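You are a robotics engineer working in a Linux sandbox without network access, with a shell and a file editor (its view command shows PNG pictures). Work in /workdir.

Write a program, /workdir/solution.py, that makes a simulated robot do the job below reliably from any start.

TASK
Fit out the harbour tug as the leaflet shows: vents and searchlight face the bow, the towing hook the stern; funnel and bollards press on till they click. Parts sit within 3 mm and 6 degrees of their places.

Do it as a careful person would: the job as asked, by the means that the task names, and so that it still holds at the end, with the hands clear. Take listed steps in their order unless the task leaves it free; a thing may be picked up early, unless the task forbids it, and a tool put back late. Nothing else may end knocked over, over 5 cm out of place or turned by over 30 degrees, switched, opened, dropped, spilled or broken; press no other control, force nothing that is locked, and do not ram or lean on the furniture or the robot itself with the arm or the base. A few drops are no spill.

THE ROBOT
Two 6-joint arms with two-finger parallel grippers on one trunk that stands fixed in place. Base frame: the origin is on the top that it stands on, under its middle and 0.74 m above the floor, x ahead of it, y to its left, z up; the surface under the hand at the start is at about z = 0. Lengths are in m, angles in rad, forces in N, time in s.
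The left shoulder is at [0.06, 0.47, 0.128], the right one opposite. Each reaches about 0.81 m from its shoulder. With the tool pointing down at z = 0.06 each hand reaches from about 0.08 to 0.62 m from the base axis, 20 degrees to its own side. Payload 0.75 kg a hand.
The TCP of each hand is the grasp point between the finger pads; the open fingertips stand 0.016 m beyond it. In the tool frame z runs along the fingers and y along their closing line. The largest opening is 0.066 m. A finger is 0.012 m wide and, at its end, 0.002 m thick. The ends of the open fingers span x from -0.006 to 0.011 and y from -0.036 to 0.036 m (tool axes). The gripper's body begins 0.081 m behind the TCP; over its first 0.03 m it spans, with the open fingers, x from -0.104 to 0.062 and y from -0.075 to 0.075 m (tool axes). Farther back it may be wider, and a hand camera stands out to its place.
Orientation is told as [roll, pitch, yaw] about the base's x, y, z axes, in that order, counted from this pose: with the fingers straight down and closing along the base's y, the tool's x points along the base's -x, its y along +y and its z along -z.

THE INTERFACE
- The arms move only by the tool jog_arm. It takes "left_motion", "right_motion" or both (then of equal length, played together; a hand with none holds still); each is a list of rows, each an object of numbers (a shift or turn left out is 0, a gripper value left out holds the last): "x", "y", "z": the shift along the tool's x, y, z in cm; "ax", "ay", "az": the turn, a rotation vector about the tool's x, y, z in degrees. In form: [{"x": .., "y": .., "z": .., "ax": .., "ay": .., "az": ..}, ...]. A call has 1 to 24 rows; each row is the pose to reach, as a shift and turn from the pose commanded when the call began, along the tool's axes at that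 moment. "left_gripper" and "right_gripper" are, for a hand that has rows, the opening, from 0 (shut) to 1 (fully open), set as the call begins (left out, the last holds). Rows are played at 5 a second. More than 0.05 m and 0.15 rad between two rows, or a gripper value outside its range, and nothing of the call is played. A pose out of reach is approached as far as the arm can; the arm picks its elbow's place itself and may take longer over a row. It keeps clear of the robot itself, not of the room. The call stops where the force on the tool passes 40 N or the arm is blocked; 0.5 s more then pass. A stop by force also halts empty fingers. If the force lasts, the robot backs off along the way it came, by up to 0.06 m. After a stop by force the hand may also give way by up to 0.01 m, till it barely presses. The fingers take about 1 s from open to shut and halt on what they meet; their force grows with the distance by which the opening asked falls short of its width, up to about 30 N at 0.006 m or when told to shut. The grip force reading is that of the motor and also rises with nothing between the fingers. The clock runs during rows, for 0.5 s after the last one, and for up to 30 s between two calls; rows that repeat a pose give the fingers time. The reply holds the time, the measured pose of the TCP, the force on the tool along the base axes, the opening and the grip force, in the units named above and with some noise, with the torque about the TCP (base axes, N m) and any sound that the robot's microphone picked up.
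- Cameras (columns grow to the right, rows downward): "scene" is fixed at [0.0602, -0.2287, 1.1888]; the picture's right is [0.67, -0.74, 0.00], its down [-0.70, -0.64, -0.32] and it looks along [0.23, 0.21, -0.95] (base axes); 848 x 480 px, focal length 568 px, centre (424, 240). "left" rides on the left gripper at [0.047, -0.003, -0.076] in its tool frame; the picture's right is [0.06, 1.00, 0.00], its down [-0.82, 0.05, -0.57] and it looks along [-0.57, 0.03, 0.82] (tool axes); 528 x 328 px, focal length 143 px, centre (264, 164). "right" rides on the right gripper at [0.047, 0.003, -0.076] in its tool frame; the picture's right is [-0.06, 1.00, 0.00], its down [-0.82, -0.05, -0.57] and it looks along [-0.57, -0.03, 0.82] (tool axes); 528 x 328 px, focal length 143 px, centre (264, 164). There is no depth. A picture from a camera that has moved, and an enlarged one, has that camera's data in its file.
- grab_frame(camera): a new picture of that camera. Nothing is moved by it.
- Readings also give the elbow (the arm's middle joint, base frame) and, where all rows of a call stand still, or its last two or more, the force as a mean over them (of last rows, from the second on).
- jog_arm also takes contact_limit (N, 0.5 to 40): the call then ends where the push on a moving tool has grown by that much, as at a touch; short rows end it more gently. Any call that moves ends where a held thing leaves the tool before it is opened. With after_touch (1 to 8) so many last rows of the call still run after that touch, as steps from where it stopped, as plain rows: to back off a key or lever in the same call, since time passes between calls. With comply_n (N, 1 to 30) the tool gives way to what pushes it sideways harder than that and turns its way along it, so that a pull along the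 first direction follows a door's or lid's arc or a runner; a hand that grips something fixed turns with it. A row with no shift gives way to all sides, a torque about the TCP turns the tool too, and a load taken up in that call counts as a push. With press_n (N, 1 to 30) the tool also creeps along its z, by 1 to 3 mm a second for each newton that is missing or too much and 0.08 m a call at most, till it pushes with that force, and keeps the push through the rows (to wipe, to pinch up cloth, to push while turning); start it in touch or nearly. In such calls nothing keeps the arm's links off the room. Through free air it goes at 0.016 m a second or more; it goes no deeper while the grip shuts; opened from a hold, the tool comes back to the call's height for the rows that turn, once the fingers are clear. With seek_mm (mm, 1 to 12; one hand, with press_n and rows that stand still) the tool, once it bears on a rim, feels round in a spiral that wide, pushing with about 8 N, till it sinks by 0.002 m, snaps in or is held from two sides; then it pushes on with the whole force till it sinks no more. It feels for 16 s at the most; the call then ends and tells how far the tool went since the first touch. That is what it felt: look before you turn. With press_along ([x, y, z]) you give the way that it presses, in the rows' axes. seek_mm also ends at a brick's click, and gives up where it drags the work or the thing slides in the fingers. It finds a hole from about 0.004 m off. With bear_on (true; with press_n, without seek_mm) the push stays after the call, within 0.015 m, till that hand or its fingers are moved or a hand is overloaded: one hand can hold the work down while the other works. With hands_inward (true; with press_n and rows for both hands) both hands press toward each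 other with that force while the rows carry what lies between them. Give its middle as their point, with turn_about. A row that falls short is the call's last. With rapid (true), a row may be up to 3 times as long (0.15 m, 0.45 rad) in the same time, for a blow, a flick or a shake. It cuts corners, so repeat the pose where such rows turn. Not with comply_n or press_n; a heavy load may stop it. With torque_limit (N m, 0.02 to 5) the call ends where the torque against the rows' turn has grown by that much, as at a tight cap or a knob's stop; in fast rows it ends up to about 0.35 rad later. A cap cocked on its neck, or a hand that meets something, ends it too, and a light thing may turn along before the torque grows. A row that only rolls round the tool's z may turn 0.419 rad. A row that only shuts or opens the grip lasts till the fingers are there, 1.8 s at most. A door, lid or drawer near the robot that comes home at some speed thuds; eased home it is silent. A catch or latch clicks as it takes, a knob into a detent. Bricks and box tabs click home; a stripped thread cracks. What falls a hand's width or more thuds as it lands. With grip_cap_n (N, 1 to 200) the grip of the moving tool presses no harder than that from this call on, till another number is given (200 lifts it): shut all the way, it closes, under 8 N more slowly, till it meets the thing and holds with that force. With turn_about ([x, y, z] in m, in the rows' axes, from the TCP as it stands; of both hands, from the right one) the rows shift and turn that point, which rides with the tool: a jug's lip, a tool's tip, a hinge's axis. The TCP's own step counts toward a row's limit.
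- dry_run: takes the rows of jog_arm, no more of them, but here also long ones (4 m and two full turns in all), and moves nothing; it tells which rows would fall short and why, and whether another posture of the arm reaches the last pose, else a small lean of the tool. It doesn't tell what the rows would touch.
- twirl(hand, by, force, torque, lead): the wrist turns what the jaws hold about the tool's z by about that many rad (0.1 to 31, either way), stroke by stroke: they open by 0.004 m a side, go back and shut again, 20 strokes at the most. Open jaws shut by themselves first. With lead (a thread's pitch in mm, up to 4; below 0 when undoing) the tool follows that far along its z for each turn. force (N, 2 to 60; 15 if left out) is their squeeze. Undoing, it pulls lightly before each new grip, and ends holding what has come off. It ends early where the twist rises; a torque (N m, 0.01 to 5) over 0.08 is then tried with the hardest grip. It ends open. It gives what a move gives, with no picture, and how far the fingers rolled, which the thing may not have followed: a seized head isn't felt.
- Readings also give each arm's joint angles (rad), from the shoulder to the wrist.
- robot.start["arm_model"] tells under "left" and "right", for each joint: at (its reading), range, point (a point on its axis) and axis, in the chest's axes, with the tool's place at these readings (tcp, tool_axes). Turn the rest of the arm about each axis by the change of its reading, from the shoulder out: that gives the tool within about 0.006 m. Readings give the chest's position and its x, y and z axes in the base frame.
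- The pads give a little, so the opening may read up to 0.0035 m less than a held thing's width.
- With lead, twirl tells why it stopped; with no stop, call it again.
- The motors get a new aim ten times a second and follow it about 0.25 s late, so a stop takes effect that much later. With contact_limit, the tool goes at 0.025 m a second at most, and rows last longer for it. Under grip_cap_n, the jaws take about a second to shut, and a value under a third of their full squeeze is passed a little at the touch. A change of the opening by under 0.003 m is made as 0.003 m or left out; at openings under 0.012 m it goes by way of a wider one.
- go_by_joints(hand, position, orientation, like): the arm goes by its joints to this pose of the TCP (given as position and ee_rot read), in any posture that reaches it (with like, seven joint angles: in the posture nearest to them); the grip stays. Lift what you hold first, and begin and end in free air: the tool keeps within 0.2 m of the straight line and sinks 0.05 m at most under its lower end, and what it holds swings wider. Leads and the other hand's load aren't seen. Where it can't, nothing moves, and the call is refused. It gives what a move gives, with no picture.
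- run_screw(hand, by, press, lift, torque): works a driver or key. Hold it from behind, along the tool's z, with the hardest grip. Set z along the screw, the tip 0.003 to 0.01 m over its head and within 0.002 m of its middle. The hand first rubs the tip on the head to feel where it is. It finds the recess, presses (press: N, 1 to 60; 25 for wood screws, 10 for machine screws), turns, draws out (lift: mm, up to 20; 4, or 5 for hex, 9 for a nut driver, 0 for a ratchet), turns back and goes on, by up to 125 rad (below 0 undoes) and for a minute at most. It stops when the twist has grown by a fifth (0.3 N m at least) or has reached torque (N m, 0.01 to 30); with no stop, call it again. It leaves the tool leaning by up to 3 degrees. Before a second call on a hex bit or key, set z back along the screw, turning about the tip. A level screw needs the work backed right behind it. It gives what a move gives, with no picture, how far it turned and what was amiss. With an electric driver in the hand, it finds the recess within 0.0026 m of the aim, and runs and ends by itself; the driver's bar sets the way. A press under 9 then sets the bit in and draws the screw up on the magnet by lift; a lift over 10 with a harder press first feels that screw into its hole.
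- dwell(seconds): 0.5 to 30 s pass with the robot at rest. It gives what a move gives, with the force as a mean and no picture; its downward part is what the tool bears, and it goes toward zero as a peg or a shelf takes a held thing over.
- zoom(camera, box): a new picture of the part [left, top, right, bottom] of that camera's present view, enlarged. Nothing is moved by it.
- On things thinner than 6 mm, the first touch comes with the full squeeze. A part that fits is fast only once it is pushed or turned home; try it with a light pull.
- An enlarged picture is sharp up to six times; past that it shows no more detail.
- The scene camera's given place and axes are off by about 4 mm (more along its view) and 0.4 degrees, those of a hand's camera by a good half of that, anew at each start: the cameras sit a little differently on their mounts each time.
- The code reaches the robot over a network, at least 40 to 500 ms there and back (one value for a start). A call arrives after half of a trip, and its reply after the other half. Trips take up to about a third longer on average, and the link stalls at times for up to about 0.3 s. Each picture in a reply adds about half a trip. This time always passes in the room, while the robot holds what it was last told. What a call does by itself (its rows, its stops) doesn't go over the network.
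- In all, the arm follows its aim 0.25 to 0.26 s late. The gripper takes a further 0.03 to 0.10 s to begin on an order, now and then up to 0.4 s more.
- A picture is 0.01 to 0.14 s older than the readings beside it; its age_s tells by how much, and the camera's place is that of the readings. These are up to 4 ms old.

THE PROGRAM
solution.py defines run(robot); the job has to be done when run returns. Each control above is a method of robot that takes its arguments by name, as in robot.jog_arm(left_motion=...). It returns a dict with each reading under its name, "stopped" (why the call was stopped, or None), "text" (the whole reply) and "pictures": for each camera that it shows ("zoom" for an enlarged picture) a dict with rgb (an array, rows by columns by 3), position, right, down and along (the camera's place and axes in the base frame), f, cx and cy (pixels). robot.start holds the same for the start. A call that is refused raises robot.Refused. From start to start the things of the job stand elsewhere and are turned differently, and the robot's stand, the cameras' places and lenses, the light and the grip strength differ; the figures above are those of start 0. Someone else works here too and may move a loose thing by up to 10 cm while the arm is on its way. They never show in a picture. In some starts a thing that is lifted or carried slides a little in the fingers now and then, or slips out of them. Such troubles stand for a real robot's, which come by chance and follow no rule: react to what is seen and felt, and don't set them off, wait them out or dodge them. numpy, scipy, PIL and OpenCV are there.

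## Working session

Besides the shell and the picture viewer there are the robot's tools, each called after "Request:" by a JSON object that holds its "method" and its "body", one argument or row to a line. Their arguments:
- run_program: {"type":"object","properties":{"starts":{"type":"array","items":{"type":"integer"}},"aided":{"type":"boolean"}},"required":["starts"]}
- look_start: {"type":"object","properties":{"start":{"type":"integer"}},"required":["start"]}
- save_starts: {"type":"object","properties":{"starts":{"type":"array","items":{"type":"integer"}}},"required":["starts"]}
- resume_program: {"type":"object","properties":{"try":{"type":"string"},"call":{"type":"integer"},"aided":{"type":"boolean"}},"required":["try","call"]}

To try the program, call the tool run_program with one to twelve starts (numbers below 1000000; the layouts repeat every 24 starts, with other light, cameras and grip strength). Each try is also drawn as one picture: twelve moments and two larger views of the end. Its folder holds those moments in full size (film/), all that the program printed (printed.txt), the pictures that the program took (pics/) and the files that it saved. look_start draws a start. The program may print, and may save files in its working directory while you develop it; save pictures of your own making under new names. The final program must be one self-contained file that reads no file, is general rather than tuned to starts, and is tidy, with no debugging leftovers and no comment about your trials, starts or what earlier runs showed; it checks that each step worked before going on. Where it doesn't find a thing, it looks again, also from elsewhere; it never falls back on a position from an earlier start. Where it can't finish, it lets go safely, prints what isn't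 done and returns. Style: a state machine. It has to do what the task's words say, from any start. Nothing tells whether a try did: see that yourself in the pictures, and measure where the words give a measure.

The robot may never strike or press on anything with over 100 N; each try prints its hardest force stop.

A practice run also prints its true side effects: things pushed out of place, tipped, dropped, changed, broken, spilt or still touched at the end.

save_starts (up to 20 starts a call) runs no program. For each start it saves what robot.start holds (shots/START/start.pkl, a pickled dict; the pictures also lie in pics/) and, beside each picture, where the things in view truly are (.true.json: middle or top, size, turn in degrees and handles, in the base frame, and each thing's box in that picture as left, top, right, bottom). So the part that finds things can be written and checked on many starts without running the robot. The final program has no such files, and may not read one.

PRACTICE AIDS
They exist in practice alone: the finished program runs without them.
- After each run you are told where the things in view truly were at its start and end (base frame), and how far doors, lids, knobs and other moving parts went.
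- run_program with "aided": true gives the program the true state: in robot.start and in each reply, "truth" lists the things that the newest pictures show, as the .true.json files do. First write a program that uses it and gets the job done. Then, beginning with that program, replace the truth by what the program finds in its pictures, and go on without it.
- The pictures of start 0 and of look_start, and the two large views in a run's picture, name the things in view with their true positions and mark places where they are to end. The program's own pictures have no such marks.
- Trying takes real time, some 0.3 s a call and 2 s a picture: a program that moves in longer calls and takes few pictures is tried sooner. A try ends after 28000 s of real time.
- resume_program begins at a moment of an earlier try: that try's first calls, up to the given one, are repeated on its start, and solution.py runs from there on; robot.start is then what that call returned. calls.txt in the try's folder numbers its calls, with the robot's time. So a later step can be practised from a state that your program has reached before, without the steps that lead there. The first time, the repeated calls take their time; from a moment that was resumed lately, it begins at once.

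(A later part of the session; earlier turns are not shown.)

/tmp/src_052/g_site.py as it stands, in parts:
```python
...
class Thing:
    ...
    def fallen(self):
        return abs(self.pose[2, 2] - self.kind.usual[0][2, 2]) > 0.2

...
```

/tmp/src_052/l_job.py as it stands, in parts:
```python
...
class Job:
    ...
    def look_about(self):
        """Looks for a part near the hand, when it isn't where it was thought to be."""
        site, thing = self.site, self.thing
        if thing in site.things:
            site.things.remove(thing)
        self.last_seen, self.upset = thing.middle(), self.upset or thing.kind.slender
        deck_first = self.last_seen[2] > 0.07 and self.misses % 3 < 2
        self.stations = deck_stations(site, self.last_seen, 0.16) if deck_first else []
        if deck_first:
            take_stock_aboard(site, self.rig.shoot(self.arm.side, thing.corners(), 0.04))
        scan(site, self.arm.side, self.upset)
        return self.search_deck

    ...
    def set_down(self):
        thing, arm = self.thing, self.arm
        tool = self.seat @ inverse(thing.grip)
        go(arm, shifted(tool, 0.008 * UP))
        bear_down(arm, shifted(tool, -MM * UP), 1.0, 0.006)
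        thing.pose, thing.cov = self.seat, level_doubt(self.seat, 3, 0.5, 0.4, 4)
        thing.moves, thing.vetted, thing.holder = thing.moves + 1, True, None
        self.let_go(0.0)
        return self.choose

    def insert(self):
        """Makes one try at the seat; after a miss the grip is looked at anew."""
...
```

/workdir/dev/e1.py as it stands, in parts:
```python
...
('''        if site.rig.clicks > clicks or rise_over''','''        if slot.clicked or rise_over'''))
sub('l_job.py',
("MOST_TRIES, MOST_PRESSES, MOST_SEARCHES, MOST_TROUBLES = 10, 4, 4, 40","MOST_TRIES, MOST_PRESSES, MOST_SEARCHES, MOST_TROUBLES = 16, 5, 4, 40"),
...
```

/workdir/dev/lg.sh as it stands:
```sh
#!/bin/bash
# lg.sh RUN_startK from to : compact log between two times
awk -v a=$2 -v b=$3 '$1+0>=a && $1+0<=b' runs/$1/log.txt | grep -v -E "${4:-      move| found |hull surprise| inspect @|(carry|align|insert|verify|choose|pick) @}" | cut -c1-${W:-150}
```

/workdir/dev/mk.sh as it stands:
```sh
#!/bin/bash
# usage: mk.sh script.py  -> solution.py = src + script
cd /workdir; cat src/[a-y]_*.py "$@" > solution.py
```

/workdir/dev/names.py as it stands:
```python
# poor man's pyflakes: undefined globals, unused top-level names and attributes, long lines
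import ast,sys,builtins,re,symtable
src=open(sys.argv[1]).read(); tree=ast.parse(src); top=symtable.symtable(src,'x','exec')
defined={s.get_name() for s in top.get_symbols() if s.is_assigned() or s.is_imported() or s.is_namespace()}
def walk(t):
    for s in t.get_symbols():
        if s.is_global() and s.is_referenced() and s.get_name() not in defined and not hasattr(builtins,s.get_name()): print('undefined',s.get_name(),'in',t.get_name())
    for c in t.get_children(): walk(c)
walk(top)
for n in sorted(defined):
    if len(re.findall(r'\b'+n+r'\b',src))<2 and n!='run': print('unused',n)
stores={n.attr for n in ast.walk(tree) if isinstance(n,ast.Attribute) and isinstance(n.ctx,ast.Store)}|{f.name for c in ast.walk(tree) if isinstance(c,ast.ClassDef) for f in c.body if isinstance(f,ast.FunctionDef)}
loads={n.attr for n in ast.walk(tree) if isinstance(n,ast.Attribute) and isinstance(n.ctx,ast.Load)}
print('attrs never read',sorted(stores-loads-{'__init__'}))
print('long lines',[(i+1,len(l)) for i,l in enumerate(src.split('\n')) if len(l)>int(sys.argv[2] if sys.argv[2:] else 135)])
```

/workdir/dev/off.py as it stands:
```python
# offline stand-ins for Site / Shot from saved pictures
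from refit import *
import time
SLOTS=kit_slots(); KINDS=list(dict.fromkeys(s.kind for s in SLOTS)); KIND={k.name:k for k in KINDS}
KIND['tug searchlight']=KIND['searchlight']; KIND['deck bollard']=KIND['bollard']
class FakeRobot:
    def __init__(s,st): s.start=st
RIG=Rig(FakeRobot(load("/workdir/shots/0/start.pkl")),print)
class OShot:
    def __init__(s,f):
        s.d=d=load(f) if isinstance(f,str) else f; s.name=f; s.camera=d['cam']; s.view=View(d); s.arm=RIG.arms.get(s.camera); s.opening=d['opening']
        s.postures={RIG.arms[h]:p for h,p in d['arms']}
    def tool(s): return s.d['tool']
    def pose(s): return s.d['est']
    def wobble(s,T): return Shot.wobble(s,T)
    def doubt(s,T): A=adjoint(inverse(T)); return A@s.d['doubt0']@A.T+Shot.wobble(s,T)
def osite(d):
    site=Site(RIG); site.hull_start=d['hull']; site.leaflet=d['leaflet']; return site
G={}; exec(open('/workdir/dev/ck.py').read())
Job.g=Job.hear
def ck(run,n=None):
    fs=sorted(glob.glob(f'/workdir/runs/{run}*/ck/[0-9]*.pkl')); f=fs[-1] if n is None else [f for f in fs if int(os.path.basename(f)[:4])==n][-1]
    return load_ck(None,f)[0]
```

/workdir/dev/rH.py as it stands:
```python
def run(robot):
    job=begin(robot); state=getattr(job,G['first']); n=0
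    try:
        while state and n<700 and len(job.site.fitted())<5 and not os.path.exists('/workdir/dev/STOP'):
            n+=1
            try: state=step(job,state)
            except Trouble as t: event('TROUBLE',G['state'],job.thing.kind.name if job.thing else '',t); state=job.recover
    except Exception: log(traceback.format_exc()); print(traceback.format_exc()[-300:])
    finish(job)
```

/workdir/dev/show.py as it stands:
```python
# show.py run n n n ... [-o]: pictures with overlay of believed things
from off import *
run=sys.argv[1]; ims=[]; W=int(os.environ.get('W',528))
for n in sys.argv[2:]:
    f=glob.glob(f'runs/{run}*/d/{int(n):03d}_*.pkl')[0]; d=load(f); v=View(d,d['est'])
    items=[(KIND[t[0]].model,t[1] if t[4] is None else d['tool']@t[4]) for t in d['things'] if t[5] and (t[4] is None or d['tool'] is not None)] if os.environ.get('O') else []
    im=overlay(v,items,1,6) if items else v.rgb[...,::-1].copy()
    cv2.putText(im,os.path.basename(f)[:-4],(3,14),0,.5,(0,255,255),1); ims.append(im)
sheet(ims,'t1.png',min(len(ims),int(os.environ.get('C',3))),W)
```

```bash
cd /workdir && W=200 dev/lg.sh 052_start2024 625 2290 'hull surprise|fingers|move \[|insert @|choose @|plan_move @|inspect @|search_deck @' | cut -c1-150 | head -100
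```

```text
 625.6 verify @355
 625.6    ground [ 0.2  0.   0.1 -0.  -0.   0.1]
 625.6    #140 seated True bollard sup0.81 n161 tint0.57 sh1.00 s53 [ 0.  -0.2 -0.4  0.1  0.1 -0.1] v []
 625.6 approach @357 bollard right w12 [38d o6 c3.3 sk0|53d o15 c2.3] stage [ 121. -208.    7.]
 631.2    #141 confirm bollard sup0.70 n143 tint0.72 sh1.00 s67 [-0.5  0.2  0.3  0.1  0.1  0.3]
 631.2 pick @359
 640.1    grasp True bollard w 13.4 of 12.0
 641.5 carry @365
 646.6 align @366
 646.6    #142 grip sup0.82 n217 tint0.72 sh0.99 s73 [-0.1  0.1 -0.8  0.1 -0.6 -0.3] w 13.4
 646.6    #143 confirm cowl vent sup0.00 n0 tint0.00 sh0.00 s0 [0. 0. 0. 0. 0. 0.]
 646.6    #143 confirm bollard sup0.00 n0 tint0.00 sh0.00 s0 [0. 0. 0. 0. 0. 0.]
 646.6    #143 confirm wheelhouse sup0.66 n46 tint0.59 sh0.69 s84 [ 1.2  0.1  0.2 -0.  -0.  -0.7]
 646.6    #143 confirm searchlight sup0.69 n96 tint0.77 sh1.00 s89 [-0.8  0.7  0.4  0.1 -0.1  0.2]
 646.6    #143 confirm wheelhouse roof sup0.52 n17 tint0.22 sh0.86 s4 [ 1.6 -0.6  1.8 -0.1 -0.1 -0.6]
 646.6    #143 confirm wheelhouse roof sup0.38 n24 tint0.53 sh0.87 s4 [ 1.7 -0.4  1.7 -0.1 -0.1 -1.9]
 646.6    #143 confirm wheelhouse roof sup0.64 n15 tint0.11 sh0.87 s8 [ 1.5 -0.9  1.9 -0.1 -0.1 -0.7]
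 646.6    #143 confirm wheelhouse roof sup0.33 n21 tint0.48 sh0.84 s-3 [ 0.7 -1.2  1.4 -0.1 -0.1  2.2]
 646.6 set_down @368
 651.1    bear 1.0 left 2.3 at [-0.1  0.7  1.3  0.2 -0.3  0.3]
 656.4 approach @373 bollard left w12 [0d o14 c0.0 sk0|0d o14 c0.0] seat [170. -80.  11.]
 668.4    #144 confirm bollard sup0.00 n137 tint0.02 sh1.00 s-101 [ 0.2 -0.5  0.  -0.   0.  -0. ]
 668.4 look_about @377
 668.4 EVENT look_about bollard
 668.4 survey @380
 730.7    #182 found bollard [ 226. -115.    8.] up-0.0 sh0.42 False
 761.0    #191 found bollard [ 231. -116.    7.] up0.0 sh1.00 False
 813.0    #218 found cowl vent [472. 160.  21.] up1.0 sh1.00 True
 855.6    #239 found bollard [ 231. -115.    8.] up0.0 sh1.00 False
 916.0    #271 found bollard [ 227. -116.    7.] up0.0 sh1.00 True
 916.0 approach @550 bollard right w12 [0d o14 c0.0 sk0|0d o14 c0.0] stage [ 227. -116.    7.]
 930.2    #275 confirm bollard sup0.19 n166 tint0.66 sh1.00 s-1 [ 1.2  1.9  0.1 -0.   0.   0.7]
 930.2 look_about @553
 930.2 EVENT look_about bollard
 930.2 survey @556
 968.1    #307 found bollard [ 225. -118.    7.] up0.0 sh0.44 False
1031.6    #339 found bollard [ 225. -115.    7.] up0.0 sh1.00 False
1051.6    #352 found bollard [ 227. -114.    8.] up-0.0 sh1.00 True
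1051.6 approach @653 bollard right w12 [0d o14 c0.0 sk0|0d o14 c0.0] stage [ 227. -114.    8.]
1067.0    #357 confirm bollard sup0.18 n167 tint0.67 sh1.00 s-2 [-0.1 -1.1 -0.5 -0.2  0.  -1.2]
1067.0 look_about @656
1067.0 EVENT look_about bollard
1067.0 survey @659
1105.9    #388 found bollard [ 226. -115.    8.] up-0.0 sh0.46 False
1183.1    #429 found bollard [ 227. -117.    7.] up0.0 sh1.00 False
1322.1    #488 found bollard [ 235. -115.    7.] up0.0 sh1.00 False
1364.2    #512 found bollard [ 229. -112.    8.] up-0.0 sh1.00 True
1364.2 shove @864
1364.2 EVENT shove bollard
1402.2 look_about @866
1402.2 EVENT look_about bollard
1402.2 survey @870
1650.2    #657 found bollard [ 235. -115.    7.] up0.0 sh1.00 False
1660.3    #662 found bollard [ 229. -114.    8.] up-0.0 sh1.00 False
1758.7    #714 found bollard [ 228. -114.    8.] up-0.0 sh1.00 True
1758.7 approach @1129 bollard right w12 [0d o14 c0.1 sk0|0d o14 c0.0] stage [ 228. -114.    8.]
1772.0    #718 confirm bollard sup0.22 n142 tint0.54 sh1.00 s-14 [-1.2  2.6 -0.1  0.  -0.   1.2]
1772.0 look_about @1131
1772.0 EVENT look_about bollard
1772.0 survey @1135
1895.2    #799 found bollard [ 228. -113.    7.] up0.0 sh1.00 False
1991.4    #845 found bollard [ 224. -113.    8.] up-0.0 sh1.00 False
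2043.7    #867 found bollard [ 232. -115.    8.] up0.0 sh1.00 False
2055.0    #873 found bollard [ 228. -114.    8.] up0.0 sh1.00 False
2124.0    #913 found bollard [ 230. -118.    7.] up0.0 sh1.00 False
2162.3    #934 found bollard [ 230. -117.    8.] up-0.0 sh0.58 False
2257.8 survey @1480
2264.2    #986 found bollard [ 227. -116.   11.] up1.0 sh1.00 False
2277.8    #996 found bollard [ 227. -115.   11.] up1.0 sh1.00 True
2277.8 approach @1495 bollard left w12 [15d o14 c0.7 sk0|15d o14 c0.4] seat [ 227. -115.   11.]
```

```bash
cd /workdir && C=4 W=400 python3 dev/show.py 052_start2024 144 182 191 239 271 275 352 357 718 845 986 996; W=200 dev/lg.sh 052_start2024 668 920 'hull surprise|fingers|move \[' | cut -c1-100 | head -60
```

```text
 668.4    #144 confirm bollard sup0.00 n137 tint0.02 sh1.00 s-101 [ 0.2 -0.5  0.  -0.   0.  -0. ]
 668.4 look_about @377
 668.4 EVENT look_about bollard
 668.4 search_deck @380
 668.4 survey @380
 677.3 inspect @392
 690.3 inspect @398
 700.5 inspect @407
 716.8 inspect @415
 730.7    #182 found bollard [ 226. -115.    8.] up-0.0 sh0.42 False
 730.7 inspect @426
 740.2 inspect @429
 750.5 inspect @436
 761.0    #191 found bollard [ 231. -116.    7.] up0.0 sh1.00 False
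 761.0 inspect @442
 766.9 inspect @445
 775.7 inspect @450
 784.1 inspect @456
 795.2 inspect @462
 803.2 inspect @469
 813.0    #218 found cowl vent [472. 160.  21.] up1.0 sh1.00 True
 813.0 inspect @476
 820.3 inspect @485
 830.8 inspect @489
 844.9 inspect @497
 850.8 inspect @501
 855.6    #239 found bollard [ 231. -115.    8.] up0.0 sh1.00 False
 855.6 inspect @505
 860.9 inspect @508
 864.9 inspect @514
 876.5 inspect @520
 883.7 inspect @527
 897.2 inspect @536
 908.5 inspect @544
 916.0    #271 found bollard [ 227. -116.    7.] up0.0 sh1.00 True
 916.0 inspect @550
 916.0 choose @550
 916.0 plan_move @550
 916.0 approach @550 bollard right w12 [0d o14 c0.0 sk0|0d o14 c0.0] stage [ 227. -116.    7.]
```

View /workdir/t1.png

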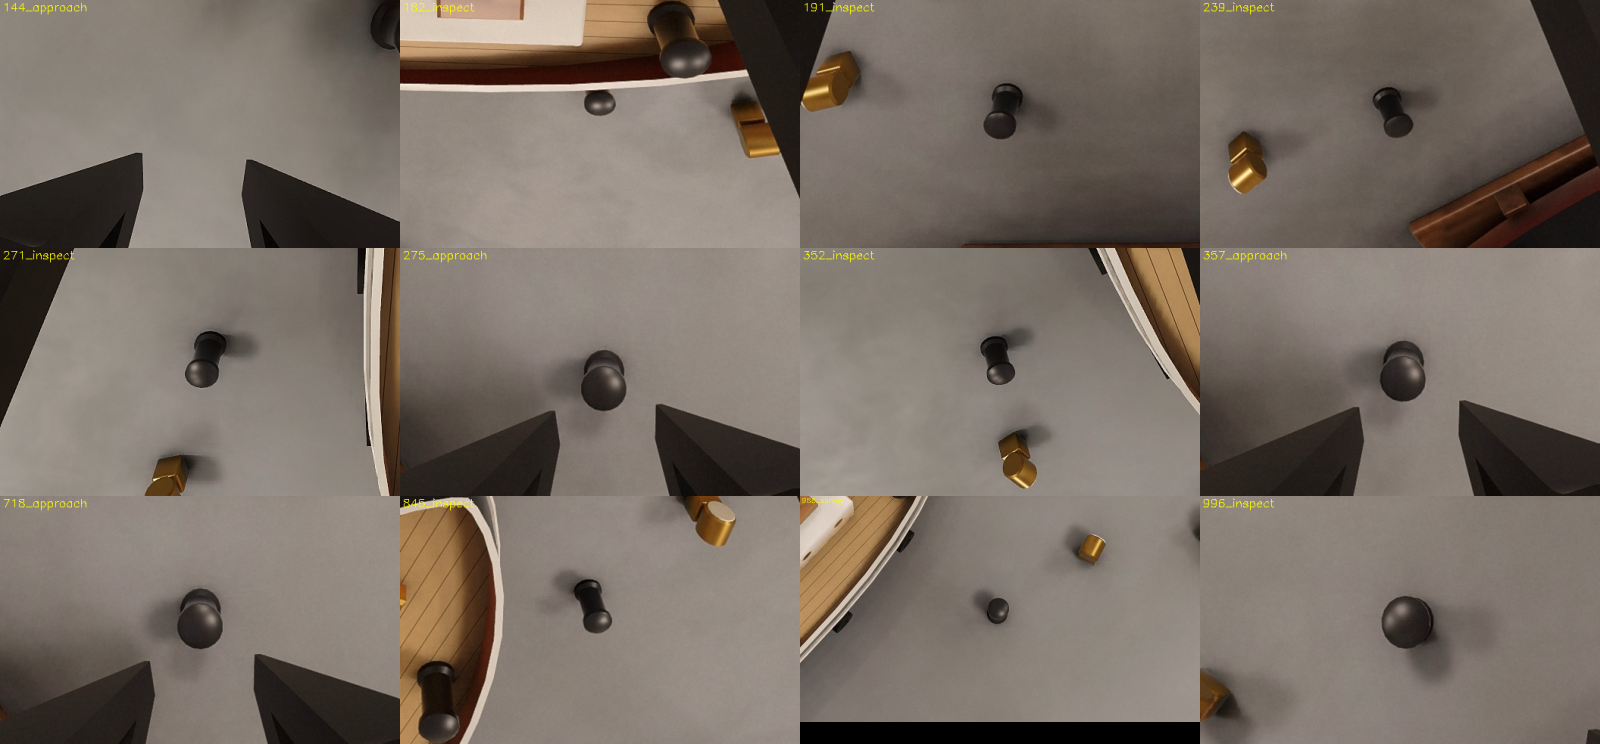

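```bash
cd /workdir && cat > /tmp/e.py <<'E'
import sys; sys.path.insert(0,'/workdir/dev'); from ed import *
sub('l_job.py',('self.upset or thing.kind.slender\n','self.upset or thing.kind.slender or self.misses > 1\n'),
('''thing.moves + 1, True, None
''','''thing.moves + 1, True, None
        self.upset |= thing.fallen()
'''))
E
python3 /tmp/e.py; W=200 dev/lg.sh 052_start3181 265 440 'hull surprise|fingers|insert @|choose @|plan_move @|inspect @|search_deck @' | cut -c1-150 | head -70;  W=200 dev/lg.sh 052_start3030 755 800 'hull surprise|fingers|insert @|choose @|plan_move @|inspect @|search_deck @' | cut -c1-250 | head -30
```

```text
 270.0    #140 found bollard [456. -32.   7.] up-0.0 sh1.00 True
 270.0 shove @258
 270.0 EVENT shove bollard
 310.1       move [ 1.7  1.2 -2.8 -0.2  0.3 -0.1]  
 312.0       move [-0.8 -0.   1.6 -0.2  0.1 -0.1]  
 313.0       move [ 0.  -0.6 -0.1 -0.2  0.1 -0.2]  
 315.6       move [-2.5 -1.9 -1.4 -0.2 -0.1 -0.1]  
 316.3       move [ 0.1  1.4 -0.4  0.1 -0.4  0.4]  
 318.7       move [ 1.5  1.   0.1 -0.1  0.   0.4]  
 318.7 look_about @267
 318.7 EVENT look_about bollard
 318.7    #147 found bollard [437.  21.   7.] up0.0 sh0.88 True
 318.7 approach @273 bollard left w12 [46d o7 c10.2 side sk0|8d o16 c0.2] stage [437.  21.   7.]
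 346.1    #148 confirm bollard sup0.68 n137 tint0.33 sh1.00 s38 [ 1.6 -0.7 -0.1 -0.   0.1 -0.7]
 346.1 pick @277
 347.2       move [-0.7  0.8 -0.8  0.2 -0.   0. ]  
 348.2       move [-0.2 -0.3  1.  -0.1  0.1 -0. ]  
 349.2       move [ 3.8  3.1  3.6 -0.4 -0.   0.4]  
 350.0       move [ 4.4  2.1  3.7 -0.2 -0.1  0.6]  
 350.8       move [ 4.4  2.5  3.3 -0.5  0.   0.8]  
 351.9       move [-0.  -0.4 -1.2  0.2  0.   0.1]  
 353.6    STOP jog_arm stopped in row 4 (left hand): the held thing left the tool; the commanded pose is now the measured one
 356.0 EVENT    grasp False bollard w 0.0 of 12.0
 357.6 EVENT TROUBLE pick bollard the arm was stopped
 357.6 recover @287
 360.6 approach @290 bollard left w12 [33d o11 c10.3 side sk14|15d o14 c0.6] stage [439.  21.   7.]
 378.8    #149 confirm bollard sup0.64 n145 tint0.43 sh1.00 s42 [-1.5 -7.4 -0.5  0.   0.  -2.4]
 378.8 pick @293
 379.9       move [-0.4  1.2 -1.   0.4  0.1  0. ]  
 380.9       move [-1.6 -0.7 -1.4 -0.1  0.  -0.1]  
 381.7       move [2.9 1.2 3.4 0.  0.1 0.2]  
 382.7       move [ 3.1  0.9  3.2 -0.2 -0.2  0.3]  
 383.7       move [ 2.8  1.5  3.2 -0.9 -0.6  0.2]  
 384.8       move [-0.8 -1.   2.1 -0.2 -0.3  0. ]  
 388.5 EVENT    grasp False bollard w 0.0 of 12.0
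 391.7       move [ 0.9 -2.5 -2.4  0.4 -0.1  0.1]  
 391.7 look_about @303
 391.7 EVENT look_about bollard
 391.7    #152 found bollard [437.  10.   7.] up0.0 sh1.00 True
 391.7 approach @306 bollard left w12 [27d o15 c11.7 side sk16|15d o16 c0.6] stage [437.  10.   7.]
 409.3    #153 confirm bollard sup0.65 n114 tint0.40 sh1.00 s31 [-0.   0.3 -0.6  0.   0.   1.8]
 409.3 pick @309
 410.4       move [-0.5 -0.6 -0.7  0.2 -0.   0. ]  
 412.8       move [ 0.8 -1.7 -1.4  0.  -0.  -0.1]  
 413.6       move [ 2.2  2.1  1.8  0.1 -0.   0.1]  
 414.4       move [ 2.3  2.3  1.8 -0.3  0.   0.6]  
 415.2       move [ 2.2  1.7  1.9 -0.3 -0.1  0.3]  
 418.7    grasp True bollard w 12.3 of 12.0
 419.5       move [ 0.2 -0.7 -0.4  0.2  0.  -0.1]  
 420.7       move [-0.8  0.6 -1.8  0.1  0.1  0.3]  
 420.7 carry @319
 423.8 align @320
 423.8    #154 grip sup0.62 n164 tint0.73 sh0.92 s42 [-2.3 -0.4 -2.5  0.2  2.1  0. ] w 12.3
 423.8 set_down @322
 425.1       move [-1.3  0.5 -0.8 -0.1  0.1 -0.4]  
 426.1       move [-1.2 -0.   0.1 -0.  -0.1  0.2] push 1 [-5.4, 6.3, 9.0]
 426.1    bear 1.0 left 0.1 at [-1.2 -0.  -0.9 -0.  -0.1  0.2]
 426.8       move [-1.  -0.2 -0.   0.   0.   0.1] push 0 [-8.0, 7.7, 2.6]
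 429.6       move [-2.6 -1.4  0.6  0.1  0.2 -0.1]  
 429.6 approach @327 engine casing right w58 [7d o8 c0.7 sk0|8d o8 c0.2] seat [131. 118.  24.]
 437.9    #156 confirm engine casing sup0.81 n352 tint0.89 sh1.00 s520 [ 1.1 -2.1 -2.1  0.1 -0.2  0.2]
 437.9 pick @330
 439.1       move [ 0.4  2.  -0.7 -0.   0.1  0.1]  
 755.7       move [ 1.5 -0.1 -0.2 -0.1 -0.3  0.1] push 3 [-1.6, 0.6, 8.2]
 755.7    bear 3.0 left -0.2 at [ 1.6 -0.2 -1.   0.1 -0.8  0.4]
 755.7    PLAY cowl vent [-0.1  1.3 -0.7] [ 1.6 -0.2 -1. ]
 756.5       move [ 0.9 -0.3  0.  -0.  -0.  -0.1] push 2 [6.3, -10.2, 1.9]
 758.9       move [ 0.7 -0.5 -1.3  0.1 -0.  -0.1]  
 759.7       move [-0.   0.4 -0.4  0.1 -0.  -0.1]  
 761.1       move [ 0.2 -0.7 -2.6 -0.1  0.2 -0. ]  
 761.1 verify @573
 761.1    ground [ 0.9  0.8 -0.6  0.1 -0.1 -0.5]
 761.1    #188 seated True cowl vent sup0.69 n192 tint0.73 sh1.00 s71 [ 0.4 -0.1 -0.2 -0.2 -0.2  0.4] v [-188. -168. -214.]
 761.1 approach @576 cowl vent left w13 [30d o22 c2.1 sk0|30d o14 c3.8] seat [ 82. -10.  21.]
 768.8    #189 confirm cowl vent sup0.62 n152 tint0.23 sh1.00 s31 [-0.6 -0.7 -0.7  0.2  0.4 -0.2]
 768.8 pick @578
 770.0       move [ 0.3  0.1 -0.3 -0.  -0.2 -0.2]  
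 771.0       move [ 0.7 -0.1 -0.5  0.  -0.2 -0.2]  
 772.0       move [ 1.5  0.7  3.1  0.  -0.2 -0.1]  
 772.0 EVENT TROUBLE pick cowl vent the arm fell short
 772.0 recover @581
 775.2 approach @584 cowl vent right w13 [30d o22 c2.1 sk0|30d o22 c2.1] stage [ 82. -11.  21.]
 787.5    #190 confirm cowl vent sup0.79 n181 tint0.37 sh1.00 s82 [-0.5  0.2  0.4 -0.   0.3  0.6]
 787.5 pick @588
 788.7       move [ 0.4 -1.  -0.9  0.  -0.   0. ]  
 789.7       move [-0.2  1.8  0.3 -0.  -0.1  0.1]  
 790.7       move [-0.  -0.6  0.1  0.3  0.   0.2]  
 795.1    grasp True cowl vent w 12.4 of 13.0
 796.3       move [-0.2 -0.2  1.4 -0.1  0.2 -0.3]  
 796.3 carry @594
```

```bash
cd /workdir && cat src/e_arm.py | sed -n 95,244p; cat src/h_moves.py
```

```text
                  (5, 0.9, T[..., :3, 3] - 0.11 * T[..., :3, 2] - 0.01 * T[..., :3, 0]))
        return sum((np.arange(6) <= last) * (np.cross(centre[..., None, :] - places, -9.81 * mass * UP) * axes).sum(-1)
                   for last, mass, centre in masses)


class Arm:
    """Moves one arm along true joint angles, allowing for its offsets, its sag and its friction."""

    def __init__(self, rig, side):
        self.rig, self.side = rig, side
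        start = rig.robot.start
        self.motors, self.chain = (Chain(start["arm_model"][side], start["chest position"]) for _ in range(2))
        self.mount = inverse(self.told_pose()) @ camera_pose(start["pictures"][side])
        self.aim = self.told_pose()
        doubt = np.tile([1.0, 0.6, 1.0, 0.3], (6, 1))
        doubt[3:, 1] = 3.0
        self.habits = np.r_[USUAL_LEAD.ravel(), np.zeros(3)]
        self.habits_cov = np.diag(np.r_[1e-3 * doubt.ravel(), [STRAY] * 3] ** 2)
        self.load, self.shunned = None, []
        self.adrift = self.aim_guessed = True

    def told_pose(self):
        reading = self.rig.reading
        axes = Rotation.from_euler("xyz", reading[self.side + "_ee_rot"]).as_matrix() @ DOWNWARD
        return frame(reading[self.side + "_position"], axes)

    def told_joints(self):
        return self.motors.solve(self.told_pose())[0]

    def joints(self):
        q = self.told_joints()
        return q + self.rig.errors.of_joints(self, q)

    def pose(self):
        return self.chain.pose(self.joints())

    def lens(self):
        """The camera's pose in the tool frame."""
        return self.mount @ from_twist(self.rig.errors.of_mount(self))

    def opening(self):
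        return self.rig.reading[self.side + "_grip_width"]

    def pushes_down(self):
        return self.rig.reading[self.side + "_force"][2]

    def lead_terms(self, q, sense):
        weight = self.chain.weight(q)
        return np.stack([np.ones_like(weight), weight, sense, sense * np.abs(weight)], -1)

    def forget_stray(self, kept):
        scale = np.r_[np.ones(24), [kept] * 3]
        self.habits = scale * self.habits
        self.habits_cov = np.outer(scale, scale) * self.habits_cov + np.diag(1 - scale ** 2) * STRAY ** 2

    def learn_habits(self, sense, stuck):
        """Learns how the joints trail their aims, from those that turned or stuck as a move through free air ended."""
        q = self.told_joints()
        terms, lead = self.lead_terms(q, sense), self.motors.solve(self.aim)[0] - q
        yields = np.linalg.inv(self.motors.jacobian(q))[:, :3]
        for j in np.nonzero(sense)[0]:
            row = np.r_[np.outer(np.eye(6)[j], terms[j]).ravel(), -yields[j]]
            pull = self.habits_cov @ row
            doubt, miss = row @ pull + 0.0025 ** 2, lead[j] - row @ self.habits
            if miss ** 2 < 14 * doubt and (not stuck[j] or miss * sense[j] > 0):
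                self.habits = self.habits + pull * miss / doubt
                self.habits_cov = self.habits_cov - np.outer(pull, pull) / doubt

    def take_up(self):
        """Gives the arm a known aim, a little above where it stands, if the robot finds a way there."""
        self.adrift, here = False, self.told_pose()
        for aim in (shifted(here, 0.02 * UP), here):
            try:
                self.rig.call("go_by_joints", hand=self.side, position=aim[:3, 3].tolist(),
                              orientation=Rotation.from_matrix(aim[:3, :3] @ DOWNWARD).as_euler("xyz").tolist(),
                              like=self.rig.reading[self.side + "_joint angles"])
            except Trouble:
                continue
            self.aim, self.aim_guessed = aim, False
            return

    def play(self, aims, opening=None, **options):
        """Sends poses to the motors as rows; tells why the arm was stopped, if it was."""
        if opening is not None:
            options[self.side + "_gripper"] = float(np.clip(opening / FULL_OPENING, 0, 1))
        while len(aims):
            rows, last = [], self.aim
            for aim in aims[:24]:
                twist = to_twist(inverse(self.aim) @ aim)
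                if rows and np.linalg.norm(twist[3:]) > 2.6:
                    break
                rows.append(dict(zip(("x", "y", "z", "ax", "ay", "az"), np.r_[twist[:3] * 100, twist[3:] / DEG].tolist())))
                last = aim
            reading = self.rig.call("jog_arm", **{self.side + "_motion": rows}, **options)
            self.aim, aims = last, aims[len(rows):]
            if reading["stopped"] or "out of reach" in reading["text"]:
                for arm in self.rig.arms.values():
                    arm.aim, arm.adrift, arm.aim_guessed = arm.told_pose(), True, True
                return reading["stopped"] or "the arm fell short"
        return None

    def follow(self, path, pace=0.04, push=None, opening=None, rest=0, **options):
        """Goes along true joint angles at pace m a row; push is a force to bear on something with at the end."""
        if self.adrift:
            raise Trouble("the arm was stopped")
        here, path = self.told_joints(), np.atleast_2d(path)
        path = np.r_[[here], path - self.rig.errors.of_joints(self, path)]
        sense = np.clip(np.diff(path, axis=0) / 0.0015, -1, 1)
        for k in range(1, len(sense)):
            sense[k] = np.where(np.abs(sense[k]) < 1, np.clip(sense[k - 1] + 2 * sense[k], -1, 1), sense[k])
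        self.forget_stray(STRAY_KEPT ** (1 + len(sense) / 6))
        aims = path[1:] + (self.lead_terms(path[1:], sense) * self.habits[:24].reshape(6, 4)).sum(-1)
        if push is not None:
            aims[-1] += self.chain.jacobian(path[-1])[:3].T @ push / JOINT_STIFFNESS
        aims = np.r_[[self.motors.solve(shifted(self.aim, self.habits[24:]))[0]], aims]
        fine = np.concatenate([np.linspace(a, b, int(np.abs(b - a).max() / 0.02) + 2)[1:] for a, b in zip(aims, aims[1:])])
        fine = np.r_[aims[:1], fine]
        poses = self.motors.pose(fine)
        turn = Rotation.from_matrix(np.swapaxes(poses[:-1, :3, :3], 1, 2) @ poses[1:, :3, :3]).magnitude()
        shift = np.linalg.norm(np.diff(poses[:, :3, 3], axis=0), axis=1)
        length = np.r_[0, np.cumsum(np.maximum(shift / pace, turn / min(0.14, 8 * pace)) + 1e-9)]
        marks = np.linspace(0, length[-1], int(np.ceil(length[-1])) + 1)[1:]
        rows = self.motors.pose(np.array([np.interp(marks, length, joint) for joint in fine.T]).T)
        rows[:, :3, 3] -= self.habits[24:]
        stopped = self.play(list(rows) + [rows[-1]] * rest, opening, **options)
        if not self.adrift and push is None and not options:
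            turned, least = (self.told_joints() - here, 0.0015) if len(path) < 6 else (path[-1] - path[-4], 0.015)
            stuck = (np.abs(turned) <= least) & (np.abs(path[-1] - here) > 0.002) & (len(path) < 6)
            self.learn_habits(np.where(stuck, np.sign(path[-1] - here), np.sign(turned) * (np.abs(turned) > least)), stuck)
        return stopped

    def straight(self, start, end):
        """Joint angles along a straight line between two tool poses, or None where it leaves the reach."""
        shift, turn = gap(start, end)
        shares = np.linspace(0, 1, int(max(shift / 0.012, turn / 0.08)) + 2)[1:]
        path, slack = self.chain.solve(np.array([blend(start, end, share) for share in shares]))
        jumps = np.abs(np.diff(np.r_[[self.chain.solve(start)[0]], path], axis=0)).max()
        return path if slack.min() > -0.03 and jumps < 0.6 else None

    def slide(self, target, pace=0.02, **options):
        """Takes the tool straight to a pose."""
        path = self.straight(self.pose(), target)
        if path is None:
            raise Trouble("the way leaves the arm's reach")
        return self.follow(path, pace, **options)

    def set_fingers(self, opening, force=200):
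        for _ in range(3):
            if not self.play([self.aim] * (3 + int(abs(opening - self.opening()) / 0.012)), opening, grip_cap_n=force):
                break

# ---------------------------------------------------------------- getting about and looking

SIGHT = unit([-0.2, 0.0, 1.0])
CLEAR_OF_FINGERS = (np.array([264, 93]), 0.57)


def tool_at(position, yaw, pitch=0.0):
    return frame(position, rot_z(yaw) @ rot_y(pitch) @ DOWNWARD)


def parked(arm):
    return arm.chain.solve(tool_at([0.25, np.sign(arm.chain.base[1, 3]) * 0.5, 0.35], 0))[0]


def effort(start, ends):
    """Roughly the seconds that the way from one posture to others takes."""
    return (np.abs(ends - start) * [2.5, 2.5, 2.0, 1.4, 1.4, 1.4]).max(-1)


def route(site, arm, posture, opening=None):
    room, load = Room(site.solids()), arm.load and (arm.load.model, arm.load.grip)
    for wanted in (0.02, 0.012, 0.006, 0.003):
        path = Router(room, arm, (arm.joints(), posture), max(opening or 0, arm.opening()), load, wanted).route()
        if path is not None:
            return path
    return None


def travel(site, arm, posture, opening=None):
    """Takes an arm through free air to a posture, with the other arm out of its way."""
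    for other in site.rig.arms.values():
        if other is not arm and not np.array_equal(posture, parked(arm)):
            park(site, other)
    path = route(site, arm, posture, opening)
    if path is None:
        raise Trouble("there is no free way")
    stopped = arm.follow(path, opening=opening)
    if stopped:
        raise Trouble(stopped)


def park(site, arm):
    if np.abs(arm.joints() - parked(arm)).max() > 0.2:
        travel(site, arm, parked(arm))
    if arm.aim_guessed:
        arm.take_up()


def viewpoints(site, arm, eye, target, spins=np.arange(12) * np.pi / 6):
    """The postures that hold the camera at the eye with the target in view, the nearest first."""
    def basis(sight):
        across = unit(np.cross(sight, [1, 0.01, 0]))
        return np.c_[np.cross(across, sight), across, sight]
    axes = basis(unit(target - eye)) @ spin(2, spins) @ basis(SIGHT).T
    postures, slack = arm.chain.solve(frames(eye - axes @ arm.lens()[:3, 3], axes))
    postures = postures[slack > 0.02]
    if len(postures):
        postures = postures[Room(site.solids()).along(arm, postures, FULL_OPENING, None, 0.02) > 0.015]
    return postures[np.argsort(effort(arm.joints(), postures))]


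def calibrate(site, arm):
    """Looks at the hull in several postures, aslant where it is far off; that shows how the arm's readings are off."""
    site.learn_from_fingers(site.rig.zoom(arm.side, np.array([264, 160]), 0.45))
    end = np.sign(apply(inverse(site.hull()), arm.chain.base[:3, 3])[0])
    for along, twist, pitch, distance in ((0.15, 0, 0, 0.22), (0.1, 2.2, 0.3, 0.19), (0.05, 0.6, -0.3, 0.21),
                                          (0.12, -1.8, 0.2, 0.18)):
        target = apply(site.hull(), [end * along, 0, DECK * MM])
        for lean in (0.0, 0.2, 0.4, 0.6, 0.8):
            slant = frame(target, rot_z(heading(target - arm.chain.base[:3, 3])) @ rot_y(-lean))
            back = frame(-arm.lens()[:3, 3] - distance / np.cos(lean) * SIGHT)
            posture, slack = arm.chain.solve(slant @ tool_at(0 * UP, end * twist, pitch) @ back)
            if slack > 0 and route(site, arm, posture) is not None:
                travel(site, arm, posture)
                site.learn_from_hull(site.rig.zoom(arm.side, *CLEAR_OF_FINGERS))
                break
```

```bash
cd /workdir && dev/mk.sh && python3 dev/names.py solution.py; wc -l solution.py; awk 'length>130' solution.py | wc -l; tail -12 solution.py; head -30 solution.py; rm -rf /tmp/src_053; cp -r src /tmp/src_053; cp solution.py /tmp/solution_053.py; ls runs | grep -E "start20(6[4-9]|[78][0-9])"; python3 -m pyflakes solution.py 2>&1 | head
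```

```text
attrs never read []
long lines []
3218 solution.py
0
        if not undone and not unheard:
            print("The tug is fitted out.")


def run(robot):
    job = Job(robot)
    state = job.wake
    while state:
        try:
            state = state()
        except (Trouble, ValueError, IndexError, cv2.error):
            state = job.recover
"""Fits out the harbour tug in the order of its leaflet.

The hull and the parts are found by fitting models of their shapes to the edges and colours in the pictures; the hull
also serves as the gauge by which the errors of the arms' readings are learnt. Each part is picked up, looked at in
the fingers, lowered on to its seat, checked in a new picture and, where it is to click, pressed till that is heard.
Job, at the end of the file, is the state machine.
"""

import itertools
import re

import cv2
import numpy as np
from scipy.spatial import ConvexHull, cKDTree
from scipy.spatial.transform import Rotation

# ---------------------------------------------------------------- geometry

MM = 1e-3
DEG = np.pi / 180
UP = np.array([0.0, 0.0, 1.0])


def unit(v):
    v = np.asarray(v, float)
    return v / np.maximum(np.linalg.norm(v, axis=-1, keepdims=True), 1e-12)


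def rot_x(a):
    c, s = np.cos(a), np.sin(a)
python3.13: No module named pyflakes
```

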